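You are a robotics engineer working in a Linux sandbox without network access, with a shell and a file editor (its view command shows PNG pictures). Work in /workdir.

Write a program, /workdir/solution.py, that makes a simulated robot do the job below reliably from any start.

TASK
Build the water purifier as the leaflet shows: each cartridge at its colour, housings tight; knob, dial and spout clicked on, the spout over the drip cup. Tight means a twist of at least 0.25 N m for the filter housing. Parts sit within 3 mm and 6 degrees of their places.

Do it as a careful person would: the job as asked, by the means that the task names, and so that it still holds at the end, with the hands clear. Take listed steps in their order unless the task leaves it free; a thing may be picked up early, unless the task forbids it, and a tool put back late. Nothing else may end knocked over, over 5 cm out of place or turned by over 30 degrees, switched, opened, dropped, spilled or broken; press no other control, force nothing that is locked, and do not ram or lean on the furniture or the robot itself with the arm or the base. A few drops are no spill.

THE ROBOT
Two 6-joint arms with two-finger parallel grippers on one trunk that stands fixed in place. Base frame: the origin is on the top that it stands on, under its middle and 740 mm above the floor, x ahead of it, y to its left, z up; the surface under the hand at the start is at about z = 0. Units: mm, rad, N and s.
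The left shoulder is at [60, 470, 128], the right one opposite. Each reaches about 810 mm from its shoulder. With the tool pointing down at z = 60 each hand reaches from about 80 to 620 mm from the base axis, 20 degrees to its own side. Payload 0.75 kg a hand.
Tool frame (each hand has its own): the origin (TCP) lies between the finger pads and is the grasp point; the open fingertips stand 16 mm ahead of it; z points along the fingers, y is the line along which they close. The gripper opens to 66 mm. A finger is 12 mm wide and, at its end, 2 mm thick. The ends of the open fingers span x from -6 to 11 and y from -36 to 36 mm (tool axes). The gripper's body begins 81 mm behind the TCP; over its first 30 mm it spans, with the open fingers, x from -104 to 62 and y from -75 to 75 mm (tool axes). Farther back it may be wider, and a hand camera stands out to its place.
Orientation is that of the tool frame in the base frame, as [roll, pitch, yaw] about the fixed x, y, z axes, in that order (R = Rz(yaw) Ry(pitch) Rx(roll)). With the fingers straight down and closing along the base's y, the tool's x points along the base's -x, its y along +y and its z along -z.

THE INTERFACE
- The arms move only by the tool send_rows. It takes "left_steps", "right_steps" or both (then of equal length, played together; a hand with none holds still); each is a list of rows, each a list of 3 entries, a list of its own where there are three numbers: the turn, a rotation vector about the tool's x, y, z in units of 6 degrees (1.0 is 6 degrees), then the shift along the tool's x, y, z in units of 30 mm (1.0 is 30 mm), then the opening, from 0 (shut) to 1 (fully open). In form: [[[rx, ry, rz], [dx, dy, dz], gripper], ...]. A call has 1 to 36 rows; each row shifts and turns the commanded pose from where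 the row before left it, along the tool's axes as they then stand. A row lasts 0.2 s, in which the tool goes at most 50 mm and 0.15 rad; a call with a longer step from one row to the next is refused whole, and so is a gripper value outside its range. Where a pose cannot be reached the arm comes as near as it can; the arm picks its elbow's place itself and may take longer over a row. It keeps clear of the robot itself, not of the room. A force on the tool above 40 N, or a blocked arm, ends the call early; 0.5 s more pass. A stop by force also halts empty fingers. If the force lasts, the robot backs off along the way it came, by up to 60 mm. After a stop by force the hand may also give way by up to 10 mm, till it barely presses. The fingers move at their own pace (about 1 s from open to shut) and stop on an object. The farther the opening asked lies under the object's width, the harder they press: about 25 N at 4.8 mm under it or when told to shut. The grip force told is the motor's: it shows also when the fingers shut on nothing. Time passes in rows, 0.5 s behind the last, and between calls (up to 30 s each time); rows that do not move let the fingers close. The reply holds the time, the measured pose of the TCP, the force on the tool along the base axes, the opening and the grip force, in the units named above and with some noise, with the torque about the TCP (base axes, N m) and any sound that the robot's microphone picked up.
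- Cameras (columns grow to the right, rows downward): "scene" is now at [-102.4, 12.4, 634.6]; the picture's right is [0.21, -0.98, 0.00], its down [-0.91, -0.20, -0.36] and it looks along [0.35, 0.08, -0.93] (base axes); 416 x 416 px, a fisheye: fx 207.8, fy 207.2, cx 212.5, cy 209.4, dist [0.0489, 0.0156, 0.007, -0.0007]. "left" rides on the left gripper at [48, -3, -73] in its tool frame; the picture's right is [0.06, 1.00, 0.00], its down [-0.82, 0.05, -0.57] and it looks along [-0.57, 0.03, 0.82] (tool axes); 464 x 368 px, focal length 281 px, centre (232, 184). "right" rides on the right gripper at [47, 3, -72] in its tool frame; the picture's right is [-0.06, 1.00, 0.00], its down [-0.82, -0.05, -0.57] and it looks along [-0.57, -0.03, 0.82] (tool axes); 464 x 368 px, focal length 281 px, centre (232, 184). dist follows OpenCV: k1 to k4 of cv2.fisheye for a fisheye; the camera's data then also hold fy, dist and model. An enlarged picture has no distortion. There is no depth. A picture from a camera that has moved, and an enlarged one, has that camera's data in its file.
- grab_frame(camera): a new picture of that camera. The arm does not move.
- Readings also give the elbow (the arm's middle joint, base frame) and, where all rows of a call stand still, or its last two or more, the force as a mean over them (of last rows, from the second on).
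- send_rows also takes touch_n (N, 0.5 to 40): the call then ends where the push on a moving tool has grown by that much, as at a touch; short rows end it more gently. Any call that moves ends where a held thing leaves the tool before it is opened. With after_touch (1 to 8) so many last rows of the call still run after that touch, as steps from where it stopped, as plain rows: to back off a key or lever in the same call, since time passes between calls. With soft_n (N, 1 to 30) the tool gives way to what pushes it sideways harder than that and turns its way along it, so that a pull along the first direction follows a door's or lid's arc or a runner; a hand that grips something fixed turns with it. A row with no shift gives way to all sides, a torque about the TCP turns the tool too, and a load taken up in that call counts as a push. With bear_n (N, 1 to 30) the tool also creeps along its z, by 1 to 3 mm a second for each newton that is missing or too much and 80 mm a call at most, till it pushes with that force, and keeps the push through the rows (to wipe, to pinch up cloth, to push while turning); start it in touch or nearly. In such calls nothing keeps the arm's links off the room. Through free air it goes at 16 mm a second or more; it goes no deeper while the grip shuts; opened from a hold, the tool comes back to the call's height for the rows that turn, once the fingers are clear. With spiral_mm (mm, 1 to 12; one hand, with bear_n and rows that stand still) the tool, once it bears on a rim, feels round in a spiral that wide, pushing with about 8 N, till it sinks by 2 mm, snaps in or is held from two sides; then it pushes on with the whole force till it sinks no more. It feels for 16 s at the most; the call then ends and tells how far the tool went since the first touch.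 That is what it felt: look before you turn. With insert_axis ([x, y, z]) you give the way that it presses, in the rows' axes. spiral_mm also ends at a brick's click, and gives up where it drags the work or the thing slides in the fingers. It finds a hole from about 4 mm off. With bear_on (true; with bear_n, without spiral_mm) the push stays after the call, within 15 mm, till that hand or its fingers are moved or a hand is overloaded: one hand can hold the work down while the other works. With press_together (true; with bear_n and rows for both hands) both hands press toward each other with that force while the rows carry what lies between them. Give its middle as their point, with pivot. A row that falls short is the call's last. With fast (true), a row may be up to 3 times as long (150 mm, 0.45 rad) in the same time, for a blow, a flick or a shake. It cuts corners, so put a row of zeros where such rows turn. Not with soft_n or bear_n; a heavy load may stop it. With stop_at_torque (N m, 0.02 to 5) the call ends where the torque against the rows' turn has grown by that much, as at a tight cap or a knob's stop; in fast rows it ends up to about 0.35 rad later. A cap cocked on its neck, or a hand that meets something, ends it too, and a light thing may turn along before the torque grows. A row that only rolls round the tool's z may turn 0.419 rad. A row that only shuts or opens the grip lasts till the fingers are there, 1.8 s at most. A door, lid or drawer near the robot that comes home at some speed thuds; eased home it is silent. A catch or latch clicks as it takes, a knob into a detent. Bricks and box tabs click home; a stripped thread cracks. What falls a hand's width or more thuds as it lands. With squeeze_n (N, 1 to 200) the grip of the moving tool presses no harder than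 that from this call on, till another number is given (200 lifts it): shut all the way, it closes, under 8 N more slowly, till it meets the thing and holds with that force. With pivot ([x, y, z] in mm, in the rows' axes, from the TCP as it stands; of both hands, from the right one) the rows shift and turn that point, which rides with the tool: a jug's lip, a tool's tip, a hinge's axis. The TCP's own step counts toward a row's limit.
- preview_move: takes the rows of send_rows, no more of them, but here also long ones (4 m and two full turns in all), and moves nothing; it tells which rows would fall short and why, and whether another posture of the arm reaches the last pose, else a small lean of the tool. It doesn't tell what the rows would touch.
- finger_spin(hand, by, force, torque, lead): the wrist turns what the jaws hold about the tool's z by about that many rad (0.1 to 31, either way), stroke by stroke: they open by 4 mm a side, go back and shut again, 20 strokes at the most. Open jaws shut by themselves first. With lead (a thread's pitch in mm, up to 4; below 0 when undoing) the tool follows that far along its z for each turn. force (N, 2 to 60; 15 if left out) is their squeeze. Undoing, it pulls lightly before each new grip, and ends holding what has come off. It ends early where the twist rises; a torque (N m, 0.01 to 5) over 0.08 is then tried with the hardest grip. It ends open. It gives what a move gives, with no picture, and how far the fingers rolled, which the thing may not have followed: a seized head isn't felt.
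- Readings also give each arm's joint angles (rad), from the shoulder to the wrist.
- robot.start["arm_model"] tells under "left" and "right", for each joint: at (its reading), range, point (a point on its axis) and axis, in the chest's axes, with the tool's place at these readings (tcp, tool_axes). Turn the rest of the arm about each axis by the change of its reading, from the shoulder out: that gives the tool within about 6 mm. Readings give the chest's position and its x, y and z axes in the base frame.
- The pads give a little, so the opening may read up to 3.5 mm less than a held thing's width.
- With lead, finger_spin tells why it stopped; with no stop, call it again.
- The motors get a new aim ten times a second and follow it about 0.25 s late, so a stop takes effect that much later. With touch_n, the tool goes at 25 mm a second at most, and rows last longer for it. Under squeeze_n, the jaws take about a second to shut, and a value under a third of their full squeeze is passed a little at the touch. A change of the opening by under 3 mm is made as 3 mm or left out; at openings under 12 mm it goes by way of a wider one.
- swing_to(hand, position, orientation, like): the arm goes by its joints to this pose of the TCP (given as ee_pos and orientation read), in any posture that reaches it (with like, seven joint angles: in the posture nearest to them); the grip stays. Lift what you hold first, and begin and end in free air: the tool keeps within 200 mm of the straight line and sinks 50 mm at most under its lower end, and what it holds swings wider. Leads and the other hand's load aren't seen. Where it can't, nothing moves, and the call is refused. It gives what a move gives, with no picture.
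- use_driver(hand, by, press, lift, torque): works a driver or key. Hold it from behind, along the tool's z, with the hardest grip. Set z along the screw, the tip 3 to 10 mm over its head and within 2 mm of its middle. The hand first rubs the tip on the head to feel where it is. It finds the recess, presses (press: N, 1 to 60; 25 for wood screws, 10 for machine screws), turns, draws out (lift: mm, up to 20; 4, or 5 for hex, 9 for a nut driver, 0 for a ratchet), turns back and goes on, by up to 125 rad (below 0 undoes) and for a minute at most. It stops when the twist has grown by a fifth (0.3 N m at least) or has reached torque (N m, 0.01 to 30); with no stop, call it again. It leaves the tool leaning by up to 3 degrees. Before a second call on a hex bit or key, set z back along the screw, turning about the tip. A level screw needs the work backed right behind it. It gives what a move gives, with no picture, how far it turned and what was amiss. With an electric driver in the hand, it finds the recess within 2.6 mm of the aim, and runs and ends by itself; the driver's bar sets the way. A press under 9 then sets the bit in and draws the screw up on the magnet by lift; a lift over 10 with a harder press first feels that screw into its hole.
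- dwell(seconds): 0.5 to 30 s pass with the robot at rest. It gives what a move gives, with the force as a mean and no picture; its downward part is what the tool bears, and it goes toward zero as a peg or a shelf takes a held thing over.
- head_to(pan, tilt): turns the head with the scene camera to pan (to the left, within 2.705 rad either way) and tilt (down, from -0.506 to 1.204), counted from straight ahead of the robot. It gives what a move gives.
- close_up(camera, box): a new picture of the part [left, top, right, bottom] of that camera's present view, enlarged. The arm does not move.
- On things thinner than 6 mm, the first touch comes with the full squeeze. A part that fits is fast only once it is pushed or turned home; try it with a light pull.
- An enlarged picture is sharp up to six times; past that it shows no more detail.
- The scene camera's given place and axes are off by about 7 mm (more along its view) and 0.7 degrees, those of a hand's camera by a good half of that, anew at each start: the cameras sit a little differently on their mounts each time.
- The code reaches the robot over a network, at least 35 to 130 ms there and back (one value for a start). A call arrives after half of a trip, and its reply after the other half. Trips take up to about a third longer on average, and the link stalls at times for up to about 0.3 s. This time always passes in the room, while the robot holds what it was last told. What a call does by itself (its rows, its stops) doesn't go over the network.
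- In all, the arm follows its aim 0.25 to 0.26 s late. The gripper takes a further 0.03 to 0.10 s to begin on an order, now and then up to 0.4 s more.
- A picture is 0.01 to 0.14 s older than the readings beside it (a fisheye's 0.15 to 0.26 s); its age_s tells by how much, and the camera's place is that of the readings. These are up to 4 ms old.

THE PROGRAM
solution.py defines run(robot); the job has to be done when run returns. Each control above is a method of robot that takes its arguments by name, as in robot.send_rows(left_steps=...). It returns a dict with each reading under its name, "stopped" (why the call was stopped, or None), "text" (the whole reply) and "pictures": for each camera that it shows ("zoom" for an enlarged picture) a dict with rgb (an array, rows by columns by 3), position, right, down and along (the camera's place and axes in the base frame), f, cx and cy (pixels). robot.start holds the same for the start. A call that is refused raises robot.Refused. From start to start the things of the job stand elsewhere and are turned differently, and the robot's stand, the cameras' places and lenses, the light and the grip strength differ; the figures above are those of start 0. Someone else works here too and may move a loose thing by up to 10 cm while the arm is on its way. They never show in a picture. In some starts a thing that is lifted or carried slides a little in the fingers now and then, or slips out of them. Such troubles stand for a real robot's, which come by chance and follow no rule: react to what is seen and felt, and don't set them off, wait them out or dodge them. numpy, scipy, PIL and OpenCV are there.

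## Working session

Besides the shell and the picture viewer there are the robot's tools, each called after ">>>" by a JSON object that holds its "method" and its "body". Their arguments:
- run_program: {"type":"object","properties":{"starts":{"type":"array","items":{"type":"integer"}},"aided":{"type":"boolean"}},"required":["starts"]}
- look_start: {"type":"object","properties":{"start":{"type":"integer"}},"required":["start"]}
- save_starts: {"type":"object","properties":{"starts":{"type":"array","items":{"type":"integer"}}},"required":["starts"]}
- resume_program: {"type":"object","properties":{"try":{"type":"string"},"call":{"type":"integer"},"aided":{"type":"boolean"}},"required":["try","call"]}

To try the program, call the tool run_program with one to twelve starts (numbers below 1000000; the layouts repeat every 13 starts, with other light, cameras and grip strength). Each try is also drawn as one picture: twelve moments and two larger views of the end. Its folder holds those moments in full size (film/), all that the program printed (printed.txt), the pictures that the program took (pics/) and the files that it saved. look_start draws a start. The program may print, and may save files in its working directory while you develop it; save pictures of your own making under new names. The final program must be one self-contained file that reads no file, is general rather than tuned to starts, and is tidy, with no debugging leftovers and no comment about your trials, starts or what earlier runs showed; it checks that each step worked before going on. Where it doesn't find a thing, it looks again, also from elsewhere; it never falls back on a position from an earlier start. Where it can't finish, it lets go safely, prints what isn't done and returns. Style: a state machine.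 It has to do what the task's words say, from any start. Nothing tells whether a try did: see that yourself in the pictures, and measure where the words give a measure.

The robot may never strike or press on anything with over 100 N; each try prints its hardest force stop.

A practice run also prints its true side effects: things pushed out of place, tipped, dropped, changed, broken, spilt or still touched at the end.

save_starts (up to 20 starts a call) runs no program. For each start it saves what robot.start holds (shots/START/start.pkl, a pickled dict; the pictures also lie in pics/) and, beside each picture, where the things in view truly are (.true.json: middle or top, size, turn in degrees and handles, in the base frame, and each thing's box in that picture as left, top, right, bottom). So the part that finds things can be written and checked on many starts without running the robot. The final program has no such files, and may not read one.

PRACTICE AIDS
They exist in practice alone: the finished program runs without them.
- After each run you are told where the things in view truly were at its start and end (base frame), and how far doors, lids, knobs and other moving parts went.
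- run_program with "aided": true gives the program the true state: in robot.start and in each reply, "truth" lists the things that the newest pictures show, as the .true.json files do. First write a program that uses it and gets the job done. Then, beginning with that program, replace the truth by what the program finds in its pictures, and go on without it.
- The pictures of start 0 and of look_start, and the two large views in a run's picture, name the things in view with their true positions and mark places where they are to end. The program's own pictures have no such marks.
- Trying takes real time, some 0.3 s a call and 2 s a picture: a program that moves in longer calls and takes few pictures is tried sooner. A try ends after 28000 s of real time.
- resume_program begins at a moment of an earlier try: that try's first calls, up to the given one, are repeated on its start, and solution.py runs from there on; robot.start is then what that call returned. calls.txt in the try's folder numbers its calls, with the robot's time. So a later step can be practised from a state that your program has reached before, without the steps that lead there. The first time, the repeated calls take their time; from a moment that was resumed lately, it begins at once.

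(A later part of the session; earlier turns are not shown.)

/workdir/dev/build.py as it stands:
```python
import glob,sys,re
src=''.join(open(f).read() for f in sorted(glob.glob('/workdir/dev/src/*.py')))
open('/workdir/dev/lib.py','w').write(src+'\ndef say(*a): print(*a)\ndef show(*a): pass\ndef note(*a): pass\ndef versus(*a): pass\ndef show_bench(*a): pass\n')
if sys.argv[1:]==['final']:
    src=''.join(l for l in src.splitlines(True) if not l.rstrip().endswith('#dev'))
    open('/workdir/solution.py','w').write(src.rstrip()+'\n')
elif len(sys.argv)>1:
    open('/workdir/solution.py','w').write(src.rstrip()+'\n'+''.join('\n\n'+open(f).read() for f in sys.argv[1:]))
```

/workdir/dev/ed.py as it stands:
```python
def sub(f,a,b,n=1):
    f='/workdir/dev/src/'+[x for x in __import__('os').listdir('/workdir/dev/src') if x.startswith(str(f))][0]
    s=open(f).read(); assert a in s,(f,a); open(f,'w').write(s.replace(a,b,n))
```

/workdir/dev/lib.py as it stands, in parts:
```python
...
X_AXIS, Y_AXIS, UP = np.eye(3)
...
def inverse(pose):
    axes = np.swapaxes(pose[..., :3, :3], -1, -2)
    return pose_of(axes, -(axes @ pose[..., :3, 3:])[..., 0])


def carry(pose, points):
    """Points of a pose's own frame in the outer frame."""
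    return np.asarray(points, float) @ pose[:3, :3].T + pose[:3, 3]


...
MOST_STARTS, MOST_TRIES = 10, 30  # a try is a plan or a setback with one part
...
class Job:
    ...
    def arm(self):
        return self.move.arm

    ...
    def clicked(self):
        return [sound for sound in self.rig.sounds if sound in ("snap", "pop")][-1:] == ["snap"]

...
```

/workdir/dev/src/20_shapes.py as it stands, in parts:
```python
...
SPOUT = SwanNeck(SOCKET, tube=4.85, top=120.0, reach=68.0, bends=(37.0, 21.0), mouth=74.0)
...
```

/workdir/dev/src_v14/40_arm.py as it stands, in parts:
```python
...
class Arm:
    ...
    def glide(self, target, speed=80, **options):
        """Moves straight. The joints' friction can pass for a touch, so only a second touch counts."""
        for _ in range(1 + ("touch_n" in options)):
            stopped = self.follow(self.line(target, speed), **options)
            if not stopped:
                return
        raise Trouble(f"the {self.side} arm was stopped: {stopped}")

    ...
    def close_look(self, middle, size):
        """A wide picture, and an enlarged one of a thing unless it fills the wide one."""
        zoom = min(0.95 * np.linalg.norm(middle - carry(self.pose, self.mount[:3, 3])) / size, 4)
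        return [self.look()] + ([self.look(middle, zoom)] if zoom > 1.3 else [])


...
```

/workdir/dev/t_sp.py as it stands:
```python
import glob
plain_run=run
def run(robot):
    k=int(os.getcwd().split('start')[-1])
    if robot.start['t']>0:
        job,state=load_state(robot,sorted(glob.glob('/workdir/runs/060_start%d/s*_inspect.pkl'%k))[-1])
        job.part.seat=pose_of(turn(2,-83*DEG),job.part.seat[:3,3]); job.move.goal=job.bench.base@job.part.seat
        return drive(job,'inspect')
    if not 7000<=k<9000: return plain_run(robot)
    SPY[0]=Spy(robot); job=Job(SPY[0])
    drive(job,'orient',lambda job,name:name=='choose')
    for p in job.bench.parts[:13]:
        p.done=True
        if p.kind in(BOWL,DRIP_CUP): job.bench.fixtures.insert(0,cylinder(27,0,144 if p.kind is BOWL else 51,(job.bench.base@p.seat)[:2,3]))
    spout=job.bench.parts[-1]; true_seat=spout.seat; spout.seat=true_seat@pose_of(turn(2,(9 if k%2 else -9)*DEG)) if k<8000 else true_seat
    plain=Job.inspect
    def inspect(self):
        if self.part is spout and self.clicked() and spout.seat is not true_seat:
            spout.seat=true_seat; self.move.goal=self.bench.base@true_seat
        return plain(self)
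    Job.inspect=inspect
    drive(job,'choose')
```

```bash
cd /workdir/dev; cp final_v14.py ../solution.py; for d in ../runs/066_start*; do echo "== $d"; grep -E "^HEADING|^TRUTH spout |TROUBLE" $d/log.txt | grep -v collar | cut -c1-150; done
```

```text
== ../runs/066_start8002
HEADING located -2.1 step -1.9
HEADING held -2.1
HEADING outline 0.75 before -1.3 after -0.9 [-0.93 -0.75  0.43]
TRUTH spout [128.   3.] z[36.0, 161.0] tilt 0 yaw 0 base [266.0, 8.0, 28.0] -169.0
== ../runs/066_start8003
HEADING located 0.2 step -0.8
HEADING held 0.7
HEADING outline 0.76 before -1.3 after -0.4 [4.21 3.03 0.42]
TRUTH spout [119.   1.] z[34.0, 163.0] tilt 3 yaw 344 base [265.0, 42.0, 28.0] -179.0
HEADING located 1.7 step 1.9
HEADING held 2.7
HEADING held -2.0
TROUBLE click the spout has not clicked on
TROUBLE review the spout is not where it was
HEADING located -1.2 step -5.5
HEADING held -0.6
HEADING outline 0.72 before -0.9 after -0.2 [2.42 0.43 0.38]
TROUBLE inspect the spout does not sit right
TRUTH spout [127.  -2.] z[32.0, 164.0] tilt 5 yaw 0 base [265.0, 42.0, 28.0] -179.0
HEADING located -0.8 step -0.7
HEADING held 0.1
HEADING outline 0.71 before -1.0 after -0.6 [1.21 2.58 0.25]
TRUTH spout [127.   4.] z[36.0, 161.0] tilt 0 yaw 0 base [265.0, 43.0, 28.0] -180.0
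== ../runs/066_start8007
HEADING located -2.4 step 0.2
HEADING held -2.7
HEADING outline 0.63 before -3.2 after -2.6 [-2.32  2.04 -0.23]
TRUTH spout [128.   4.] z[36.0, 161.0] tilt 0 yaw 2 base [424.0, -43.0, 28.0] 98.0
== ../runs/066_start8008
HEADING located 0.5 step 0.0
HEADING held 0.8
TROUBLE insert the spout does not go on
HEADING held 2.1
HEADING held 1.5
HEADING outline 0.75 before -0.7 after 0.4 [-0.65  2.49 -0.01]
TRUTH spout [145.   4.] z[32.0, 164.0] tilt 4 yaw -331 base [273.0, 34.0, 28.0] 156.0
HEADING located 0.0 step -0.3
HEADING outline 0.67 before -0.2 after 0.5 [ 1.94 -0.81  0.38]
TRUTH spout [128.  -1.] z[32.0, 164.0] tilt 5 yaw 0 base [273.0, 34.0, 28.0] 156.0
HEADING located -1.2 step -1.7
HEADING held -0.6
HEADING outline 0.69 before 0.0 after -3.1 [-2.8   2.97 -0.18]
TRUTH spout [126.   4.] z[36.0, 161.0] tilt 0 yaw -1 base [273.0, 34.0, 28.0] 156.0
== ../runs/066_start8009
HEADING located 0.1 step 0.4
HEADING held -2.6
HEADING outline 0.69 before -1.7 after -0.8 [-0.86 -0.52 -0.11]
TRUTH spout [161.  34.] z[32.0, 164.0] tilt 5 yaw 90 base [243.0, -8.0, 28.0] 87.0
HEADING located 0.3 step 1.1
HEADING held -0.9
HEADING outline 0.72 before 0.0 after -0.4 [-4.16  3.    0.38]
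TRUTH spout [126.   4.] z[36.0, 161.0] tilt 0 yaw -1 base [244.0, -8.0, 28.0] 87.0
== ../runs/066_start8015
HEADING located -2.1 step -1.8
HEADING held -2.9
HEADING outline 0.77 before -1.2 after -1.0 [-2.75 -4.01  0.23]
TRUTH spout [127.   3.] z[36.0, 161.0] tilt 0 yaw 0 base [265.0, 8.0, 28.0] -169.0
== ../runs/066_start8016
HEADING located -1.0 step -1.1
HEADING held 1.1
HEADING outline 0.68 before -1.1 after -0.1 [ 0.74 -1.44 -0.19]
TRUTH spout [119.   1.] z[34.0, 163.0] tilt 3 yaw 344 base [265.0, 42.0, 28.0] -179.0
HEADING located -0.6 step -0.6
HEADING held -1.0
HEADING outline 0.70 before -1.0 after -0.6 [ 0.99 -2.28  0.33]
TRUTH spout [127.   2.] z[36.0, 161.0] tilt 0 yaw 0 base [265.0, 42.0, 28.0] -179.0
== ../runs/066_start8020
HEADING located -1.6 step -0.0
HEADING held 1.4
HEADING outline 0.75 before 1.0 after 0.6 [-0.36 -1.06  0.61]
TRUTH spout [127.   1.] z[36.0, 161.0] tilt 0 yaw -2 base [422.0, -42.0, 28.0] 99.0
== ../runs/066_start8021
HEADING located -1.7 step -2.0
HEADING held -0.4
HEADING outline 0.73 before 0.8 after 0.3 [-1.75 -3.4  -0.3 ]
TRUTH spout [144.   5.] z[32.0, 164.0] tilt 5 yaw -331 base [273.0, 33.0, 28.0] 156.0
HEADING located -0.0 step -0.3
HEADING outline 0.74 before -0.3 after -1.8 [-3.04  4.92  0.08]
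TRUTH spout [127.  -0.] z[32.0, 164.0] tilt 5 yaw 0 base [273.0, 33.0, 28.0] 156.0
HEADING located -2.6 step -0.7
HEADING held -2.0
HEADING outline 0.78 before -2.0 after -1.0 [0.22 0.97 0.49]
TRUTH spout [127.   4.] z[36.0, 161.0] tilt 0 yaw 1 base [273.0, 33.0, 28.0] 156.0
== ../runs/066_start8022
HEADING located 1.0 step 1.6
HEADING held -1.8
HEADING outline 0.76 before -0.2 after -0.4 [-0.79  2.06 -0.12]
TRUTH spout [162.  35.] z[32.0, 164.0] tilt 5 yaw 90 base [243.0, -9.0, 28.0] 87.0
HEADING located 0.1 step 0.4
HEADING held -1.2
HEADING outline 0.83 before -1.0 after 1.7 [ 2.73 -6.15  0.19]
TRUTH spout [127.   3.] z[36.0, 161.0] tilt 0 yaw 0 base [243.0, -9.0, 28.0] 87.0
== ../runs/066_start8029
HEADING located -1.6 step -1.8
HEADING held 1.0
HEADING outline 0.82 before 3.9 after 0.2 [-0.26  4.07  0.08]
TRUTH spout [120.   1.] z[34.0, 163.0] tilt 3 yaw 345 base [265.0, 42.0, 28.0] -179.0
HEADING located 3.0 step 2.8
HEADING held 0.9
HEADING outline 0.71 before 1.0 after 0.2 [ 0.82 -0.39  0.3 ]
TRUTH spout [126.   2.] z[36.0, 161.0] tilt 0 yaw 358 base [265.0, 42.0, 28.0] -179.0
== ../runs/066_start8033
HEADING located -0.1 step 2.5
HEADING held -0.4
HEADING outline 0.76 before -1.0 after 1.0 [-0.94  0.75  0.28]
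TRUTH spout [127.   4.] z[36.0, 161.0] tilt 0 yaw 0 base [424.0, -43.0, 28.0] 98.0
```

```bash
cd /workdir/dev; cat > e.py <<'EOF'
from ed import sub
sub(80,'''        if fast and self.clicked():
            self.move.goal, self.move.final = self.bench.base @ self.part.seat, True
            return self.release
''','''        if fast and self.clicked():  # the base has come along: it is let down gently, and a few such pulls will do
            self.arm.glide(held @ inverse(self.grip), 20, touch_n=20)
            self.part.tries += MOST_TRIES // 5
            self.move.goal, self.move.final = self.bench.base @ self.part.seat, True
            return self.release
''')
EOF
python3 e.py; sed -i 's/turn(2,-83\*DEG)/turn(2,-81*DEG)/' t_sp.py; sed -n '/    def glide/,/^$/p;/    def follow/,/^$/p' src/40_arm.py; python3 undef.py; python3 build.py t_spy.py t_sp.py
```

```text
    def follow(self, path, free=True, relax=True, **options):
        """Plays a path of joints, one row each, and takes the aim's lead back at its end if it is to relax.
        A move through free air also tells how the aim has drifted. Returns why it was stopped, or None."""
        start = last = self.read_joints
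        way, aims = np.zeros(6), [self.aim]
        for i, q in enumerate(np.asarray(path) - self.offsets):
            moves = np.abs(q - last) > 7e-4
            way, last = np.where(moves, np.sign(q - last), way), np.where(moves, q, last)
            self.drift = self.drift * (0.87 if i else 1)
            aims.append(last + self.lag(last, way))
        if relax:
            aims += [aims[-1]] * 2 + [last + self.lag(last, 0)]
        rows = []
        poses = self.forward(aims)
        for before, after in zip(poses, poses[1:]):
            step = step_between(np.eye(4), inverse(before) @ after)
            parts = int(max(np.linalg.norm(step[:3]) / 0.145, np.linalg.norm(step[3:]) / 48)) + 1
            for i in range(parts):
                shift = rotation(-step[:3] * i / parts) @ step[3:] / parts
                rows.append([(step[:3] / parts / (6 * DEG)).tolist(), (shift / 30).tolist(), self.jaw])
        for some in np.array_split(np.arange(len(rows)), -(-len(rows) // 36)):
            stopped = self.send([rows[i] for i in some], **options)
            if stopped:
                self.rest()
                return stopped
        self.aim = aims[-1]
        note(self, last, way)  #dev
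        if free:
            now = self.read_joints
            went = np.where(way != 0, way, np.sign(now - start) * (np.abs(now - start) > 0.0015))
            miss = np.clip(last - now + self.friction * (way - went) / 2, -0.012, 0.012)
            self.drift = self.drift + 0.7 * miss * np.abs(went)
            self.friction = np.clip(self.friction + 0.04 * miss * way, 0.6 * FRICTION, 1.4 * FRICTION)
        return None

    def glide(self, target, speed=80, **options):
        """Moves straight. The joints' friction can pass for a touch, so only a second touch counts."""
        for _ in range(1 + ("touch_n" in options)):
            stopped = self.follow(self.line(target, speed), **options)
            if not stopped:
                return
        raise Trouble(f"the {self.side} arm was stopped: {stopped}")

unused ['run']
```

>>> {"method": "resume_program", "body": {"try": "060_start96", "call": 911, "aided": true}}

```text
start 96: the program ran to its end; ended at 1499 s after 6 calls; force stops 0; side effects: none; picture: runs/067_start96/film.png
truly, at the start (base frame, mm): purifier base middle [401.0, -55.0, 28.0], turned -103.0 degrees; sealing ring middle [362.0, 173.0, 17.0], turned -90.0 degrees; sediment cartridge middle [377.0, -386.0, 48.0], turned -158.0 degrees; sealing ring middle [362.0, 263.0, 17.0], turned -90.0 degrees; carbon cartridge middle [348.0, -519.0, 48.0], turned -57.0 degrees; sealing ring middle [361.0, 353.0, 17.0], turned -90.0 degrees; membrane cartridge middle [426.0, -316.0, 48.0], turned -80.0 degrees; spout collar middle [189.0, 72.0, 5.0], turned 56.0 degrees; drip cup middle [198.0, -135.0, 11.0], turned -42.0 degrees; drip grille middle [600.0, 370.0, 5.0], turned -138.0 degrees; filter housing middle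 [535.0, -316.0, 29.0], turned -65.0 degrees; filter housing middle [501.0, -413.0, 29.0], turned 177.0 degrees; filter housing middle [486.0, -531.0, 29.0], turned -98.0 degrees; swan-neck spout middle [326.0, -274.0, 73.0], turned -90.0 degrees; flow knob middle [205.0, -48.0, 10.0], turned 6.0 degrees; month dial middle [237.0, -251.0, 7.0], turned 8.0 degrees
truly, at the end (base frame, mm): purifier base middle [399.0, -54.0, 28.0], turned -103.0 degrees; sealing ring middle [421.0, -113.0, 29.0], turned -31.0 degrees; sediment cartridge middle [457.0, 50.0, 90.0], turned -102.0 degrees; carbon cartridge middle [438.0, -31.0, 90.0], turned -1.0 degrees; membrane cartridge middle [421.0, -114.0, 90.0], turned -57.0 degrees; spout collar middle [405.0, -185.0, 31.0], turned 14.0 degrees; drip cup middle [336.0, -167.0, 37.0], turned -148.0 degrees; drip grille middle [336.0, -168.0, 47.0], turned -159.0 degrees; filter housing middle [421.0, -113.0, 87.0], turned 123.0 degrees; filter housing middle [457.0, 51.0, 87.0], turned 143.0 degrees; filter housing middle [439.0, -31.0, 87.0], turned 33.0 degrees; swan-neck spout middle [375.0, -178.0, 99.0], turned -105.0 degrees; flow knob middle [345.0, -93.0, 39.0], turned -141.0 degrees; month dial middle [381.0, 68.0, 36.0], turned 116.0 degrees; peg block middle [347.0, -275.0, 14.0], turned -90.0 degrees; ribbed board middle [362.0, 263.0, 7.0], turned -90.0 degrees
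the purifier is built
```

```bash
cd /workdir/dev; cp final_v14.py ../solution.py; d=$(ls -d ../runs/067*); grep -vE "seek|^sight|^base|^socket|^pair" $d/log.txt | cut -c1-170 | head -120
```

```text
-- 911 inspect 1481 real 0
outlook right 212 1.2497322888026352 [-18.21   2.44 209.19]
HEADING outline 0.57 before 11.0 after -0.5 [ 0.8  -2.03 -0.09]
TRUTH spout [126.   5.] z[36.0, 161.0] tilt 0 yaw -2 base [399.0, -54.0, 28.0] -103.0
-- 917 choose 1499 real 8
-- 917 finish 1499 real 8
```

```bash
cd /workdir/runs/067_start96; ls; grep seek log.txt; python3 -c "
from PIL import Image; import glob
Image.open(glob.glob('v*_top.jpg')[0]).save('/tmp/a.png')"
```

```text
calls.txt
film
film.png
log.txt
pics
printed.txt
s0911_inspect.pkl
s0917_finish.pkl
sag.txt
solution.py
texts.txt
v0916_top.jpg
w0916_top.pkl
   seek 0.50 0.54 0.56 0.51 0.49 0.45 0.57 0.56 0.55 0.52
```

View /tmp/a.png

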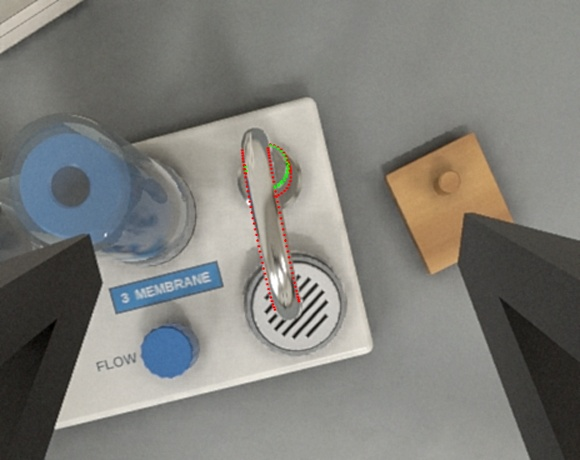

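```bash
cd /workdir/dev; cat > e.py <<'EOF'
from ed import sub
sub(80,"views = arm.close_look(carry(pose, SPOUT.centre), SPOUT.size)\n        guesses","views = arm.close_look(target - 25 * UP, 1.6 * SPOUT.reach)\n        guesses")
sub(80,"fit.outline > 0.6, 0, 0, 0))","fit.outline > 0.5, 0, 0, 0))")
EOF
python3 e.py; grep -n "reach\b" src/20_shapes.py | head -5; sed -n '/    def look/,/^$/p' src/40_arm.py; python3 build.py t_spy.py t_sp.py
```

```text
23:    return [(sign * out, along, reach, length) for sign in (-1, 1)
24:            for out, along, reach, length in ((X_AXIS, Y_AXIS, *half), (Y_AXIS, X_AXIS, *half[::-1]))]
78:                reach = (r - after[1] * (eye[2] - z) / after[0]) / max(away, 1e-6)
79:                for side in (-1, 1) if abs(reach) < 1 else ():
80:                    a = bearing + side * np.arccos(reach)
    def look(self, around=None, zoom=1.0):
        """A picture of the hand camera with the fingers masked; enlarged around a point if asked."""
        if around is None or zoom <= 1:
            picture = self.rig.robot.grab_frame(camera=self.side)["pictures"][self.side]
        else:
            c = carry(inverse(self.pose @ self.mount), around)
            half = self.size / 2 / zoom
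            middle = np.clip(self.size / 2 + self.focal * c[:2] / max(c[2], 1), half, self.size - half)
            window = np.round(np.r_[middle - half, middle + half]).astype(int).tolist()
            picture = self.rig.robot.close_up(camera=self.side, box=window)["pictures"]["zoom"]
        read = camera_pose(picture) @ inverse(self.told_mount)
        self.rig.take({f"{self.side}_ee_pos": read[:3, 3],
                       f"{self.side}_orientation": Rotation.from_matrix(read[:3, :3]).as_euler("xyz")})
        pose = self.pose
        view = View(picture["rgb"], picture["f"], (picture["cx"], picture["cy"]), pose @ self.mount)
        for hull in Fingers(self.opening).hulls():
            view.cover(carry(pose, hull), 3 + view.f / 140)
        return view
```

>>> {"method": "resume_program", "body": {"try": "060_start96", "call": 911, "aided": true}}

```text
start 96: the program ran to its end; ended at 1572 s after 56 calls; force stops 0; side effects: none; picture: runs/068_start96/film.png
truly, at the start (base frame, mm): purifier base middle [401.0, -55.0, 28.0], turned -103.0 degrees; sealing ring middle [362.0, 173.0, 17.0], turned -90.0 degrees; sediment cartridge middle [377.0, -386.0, 48.0], turned -158.0 degrees; sealing ring middle [362.0, 263.0, 17.0], turned -90.0 degrees; carbon cartridge middle [348.0, -519.0, 48.0], turned -57.0 degrees; sealing ring middle [361.0, 353.0, 17.0], turned -90.0 degrees; membrane cartridge middle [426.0, -316.0, 48.0], turned -80.0 degrees; spout collar middle [189.0, 72.0, 5.0], turned 56.0 degrees; drip cup middle [198.0, -135.0, 11.0], turned -42.0 degrees; drip grille middle [600.0, 370.0, 5.0], turned -138.0 degrees; filter housing middle [535.0, -316.0, 29.0], turned -65.0 degrees; filter housing middle [501.0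, -413.0, 29.0], turned 177.0 degrees; filter housing middle [486.0, -531.0, 29.0], turned -98.0 degrees; swan-neck spout middle [326.0, -274.0, 73.0], turned -90.0 degrees; flow knob middle [205.0, -48.0, 10.0], turned 6.0 degrees; month dial middle [237.0, -251.0, 7.0], turned 8.0 degrees
truly, at the end (base frame, mm): purifier base middle [398.0, -54.0, 28.0], turned -103.0 degrees; sealing ring middle [420.0, -113.0, 29.0], turned -31.0 degrees; sediment cartridge middle [457.0, 50.0, 90.0], turned -102.0 degrees; sealing ring middle [439.0, -32.0, 29.0], turned 164.0 degrees; carbon cartridge middle [438.0, -32.0, 90.0], turned -2.0 degrees; membrane cartridge middle [420.0, -114.0, 90.0], turned -57.0 degrees; spout collar middle [404.0, -186.0, 31.0], turned 14.0 degrees; drip cup middle [335.0, -167.0, 37.0], turned -148.0 degrees; drip grille middle [335.0, -167.0, 47.0], turned -159.0 degrees; filter housing middle [420.0, -114.0, 87.0], turned 123.0 degrees; filter housing middle [457.0, 50.0, 87.0], turned 143.0 degrees; filter housing middle [438.0, -32.0, 87.0], turned 33.0 degrees; swan-neck spout middle [372.0, -184.0, 99.0], turned -93.0 degrees; flow knob middle [345.0, -92.0, 39.0], turned -141.0 degrees; month dial middle [381.0, 68.0, 36.0], turned 116.0 degrees; peg block middle [347.0, -275.0, 14.0], turned -90.0 degrees
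setback: the spout does not sit right
the purifier is built
```

```bash
cd /workdir/dev; cp final_v14.py ../solution.py; d=$(ls -d ../runs/068*); grep -vE "^sight|^base|^socket|^pair" $d/log.txt | cut -c1-170 | head -120
```

```text
-- 911 inspect 1481 real 0
outlook right 212 1.2497322888026352 [-18.21   2.44 209.19]
   seek 0.50 0.62 0.63 0.47 0.51 0.44 0.63 0.63 0.50 0.41
HEADING outline 0.63 before 11.0 after -1.6 [ 1.71 -1.8  -0.22]
TROUBLE inspect the spout does not sit right
TRUTH spout [126.   5.] z[36.0, 161.0] tilt 0 yaw -2 base [399.0, -54.0, 28.0] -103.0
-- 917 retreat 1499 real 8
-- 919 choose 1500 real 9
-- 919 survey 1500 real 9
head base 0.85 0.29 [ 0.03 -0.03  0.12 -0.03 -0.16  0.26]
-- 927 plan 1500 real 13
PLAN spout right merit 1.93 seat leans 0 0 from [ 400.54 -183.59   36.3 ] truth [-0.9  2.6 -0.2  0.   0. ]
-- 927 approach 1500 real 14
-- 929 locate 1507 real 16
   seek 1.00 1.00 0.00 1.00 1.00 1.00 0.78 1.00 0.57 0.00
support True 0.96 0.01 [ 1.   -0.71  0.08]
   seek 0.76 0.79 0.75 0.77 0.56 0.77 0.77 0.77 0.71 0.55 0.55 0.61
HEADING located -1.1 step 0.5
-- 931 grasp 1507 real 17
grasp err 0.9 opening 9.5 force 33.1 shift [ 0.04  1.91 -0.01]
-- 934 lift 1514 real 20
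   ! 935 None ['heard: pop']
-- 935 bring 1516 real 22
-- 936 align 1517 real 24
   seek 0.51 0.51 0.53 0.54 0.58 0.57 0.58 0.48 0.45 0.58 0.53 0.38
grip 0.49/0.51 vis 0.66 [ 0.25 -0.27 -0.32  0.25  0.37 -0.23] opening 9.5 truth [-0.5  0.5  0.3  0.4  0. ] before [-0.3  0.3  0.2  0.1  0. ]
HEADING held -0.8
-- 942 line_up 1526 real 31
centred 0.3 [-0.16 -0.1  23.17]
   seek 0.68 0.68 0.68 0.68 0.68 0.68 0.68 0.31 0.36 0.23 0.38 0.68
   seek 0.72 0.67 0.72 0.72 0.72 0.72 0.72 0.71 0.72 0.72 0.72 0.71
   seek 0.75 0.75 0.75 0.52 0.75 0.75 0.18 0.75 0.36 0.16 0.75 0.13
   seek 0.61 0.60 0.61 0.61 0.40 0.61 0.61 0.38 0.61 0.59 0.38 0.38
line-up [ 0.49  0.33 -1.03 -0.16 -0.52  0.24] miss [-0.45 -0.27 23.69]
-- 950 insert 1544 real 44
centred 0.5 [-0.39 -0.   18.72]
down to 8 [ 0.32 -0.1   8.79] [-3.7, -3.5, -2.9]
down to 4 [-0.15 -0.37  4.83] [-4.8, -3.2, -4.1]
-- 956 click 1552 real 51
   bearing [ 0.  0. -8.] [5.1, 3.8, 8.8] [ 403.33 -183.9   128.92] []
   ! 958 None ['heard: snap']
   bearing [  0.   0. -16.] [1.7, 2.2, 18.4] [ 404.43 -184.4   127.62] ['snap']
-- 959 release 1557 real 58
-- 961 inspect 1560 real 60
outlook right 214 1.2504360940695118 [ 18.21  -2.44 209.19]
   seek 0.72 0.47 0.47 0.51 0.49 0.47 0.51 0.47 0.49 0.72
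HEADING outline 0.72 before -1.1 after -1.9 [ 1.57 -2.58  0.03]
TRUTH spout [133.   4.] z[36.0, 161.0] tilt 0 yaw 10 base [398.0, -54.0, 28.0] -103.0
-- 967 choose 1572 real 66
-- 967 finish 1572 real 66
```

```bash
cd /workdir/dev; python3 build.py t_spy.py t_sp.py
```

```text
(no output)
```

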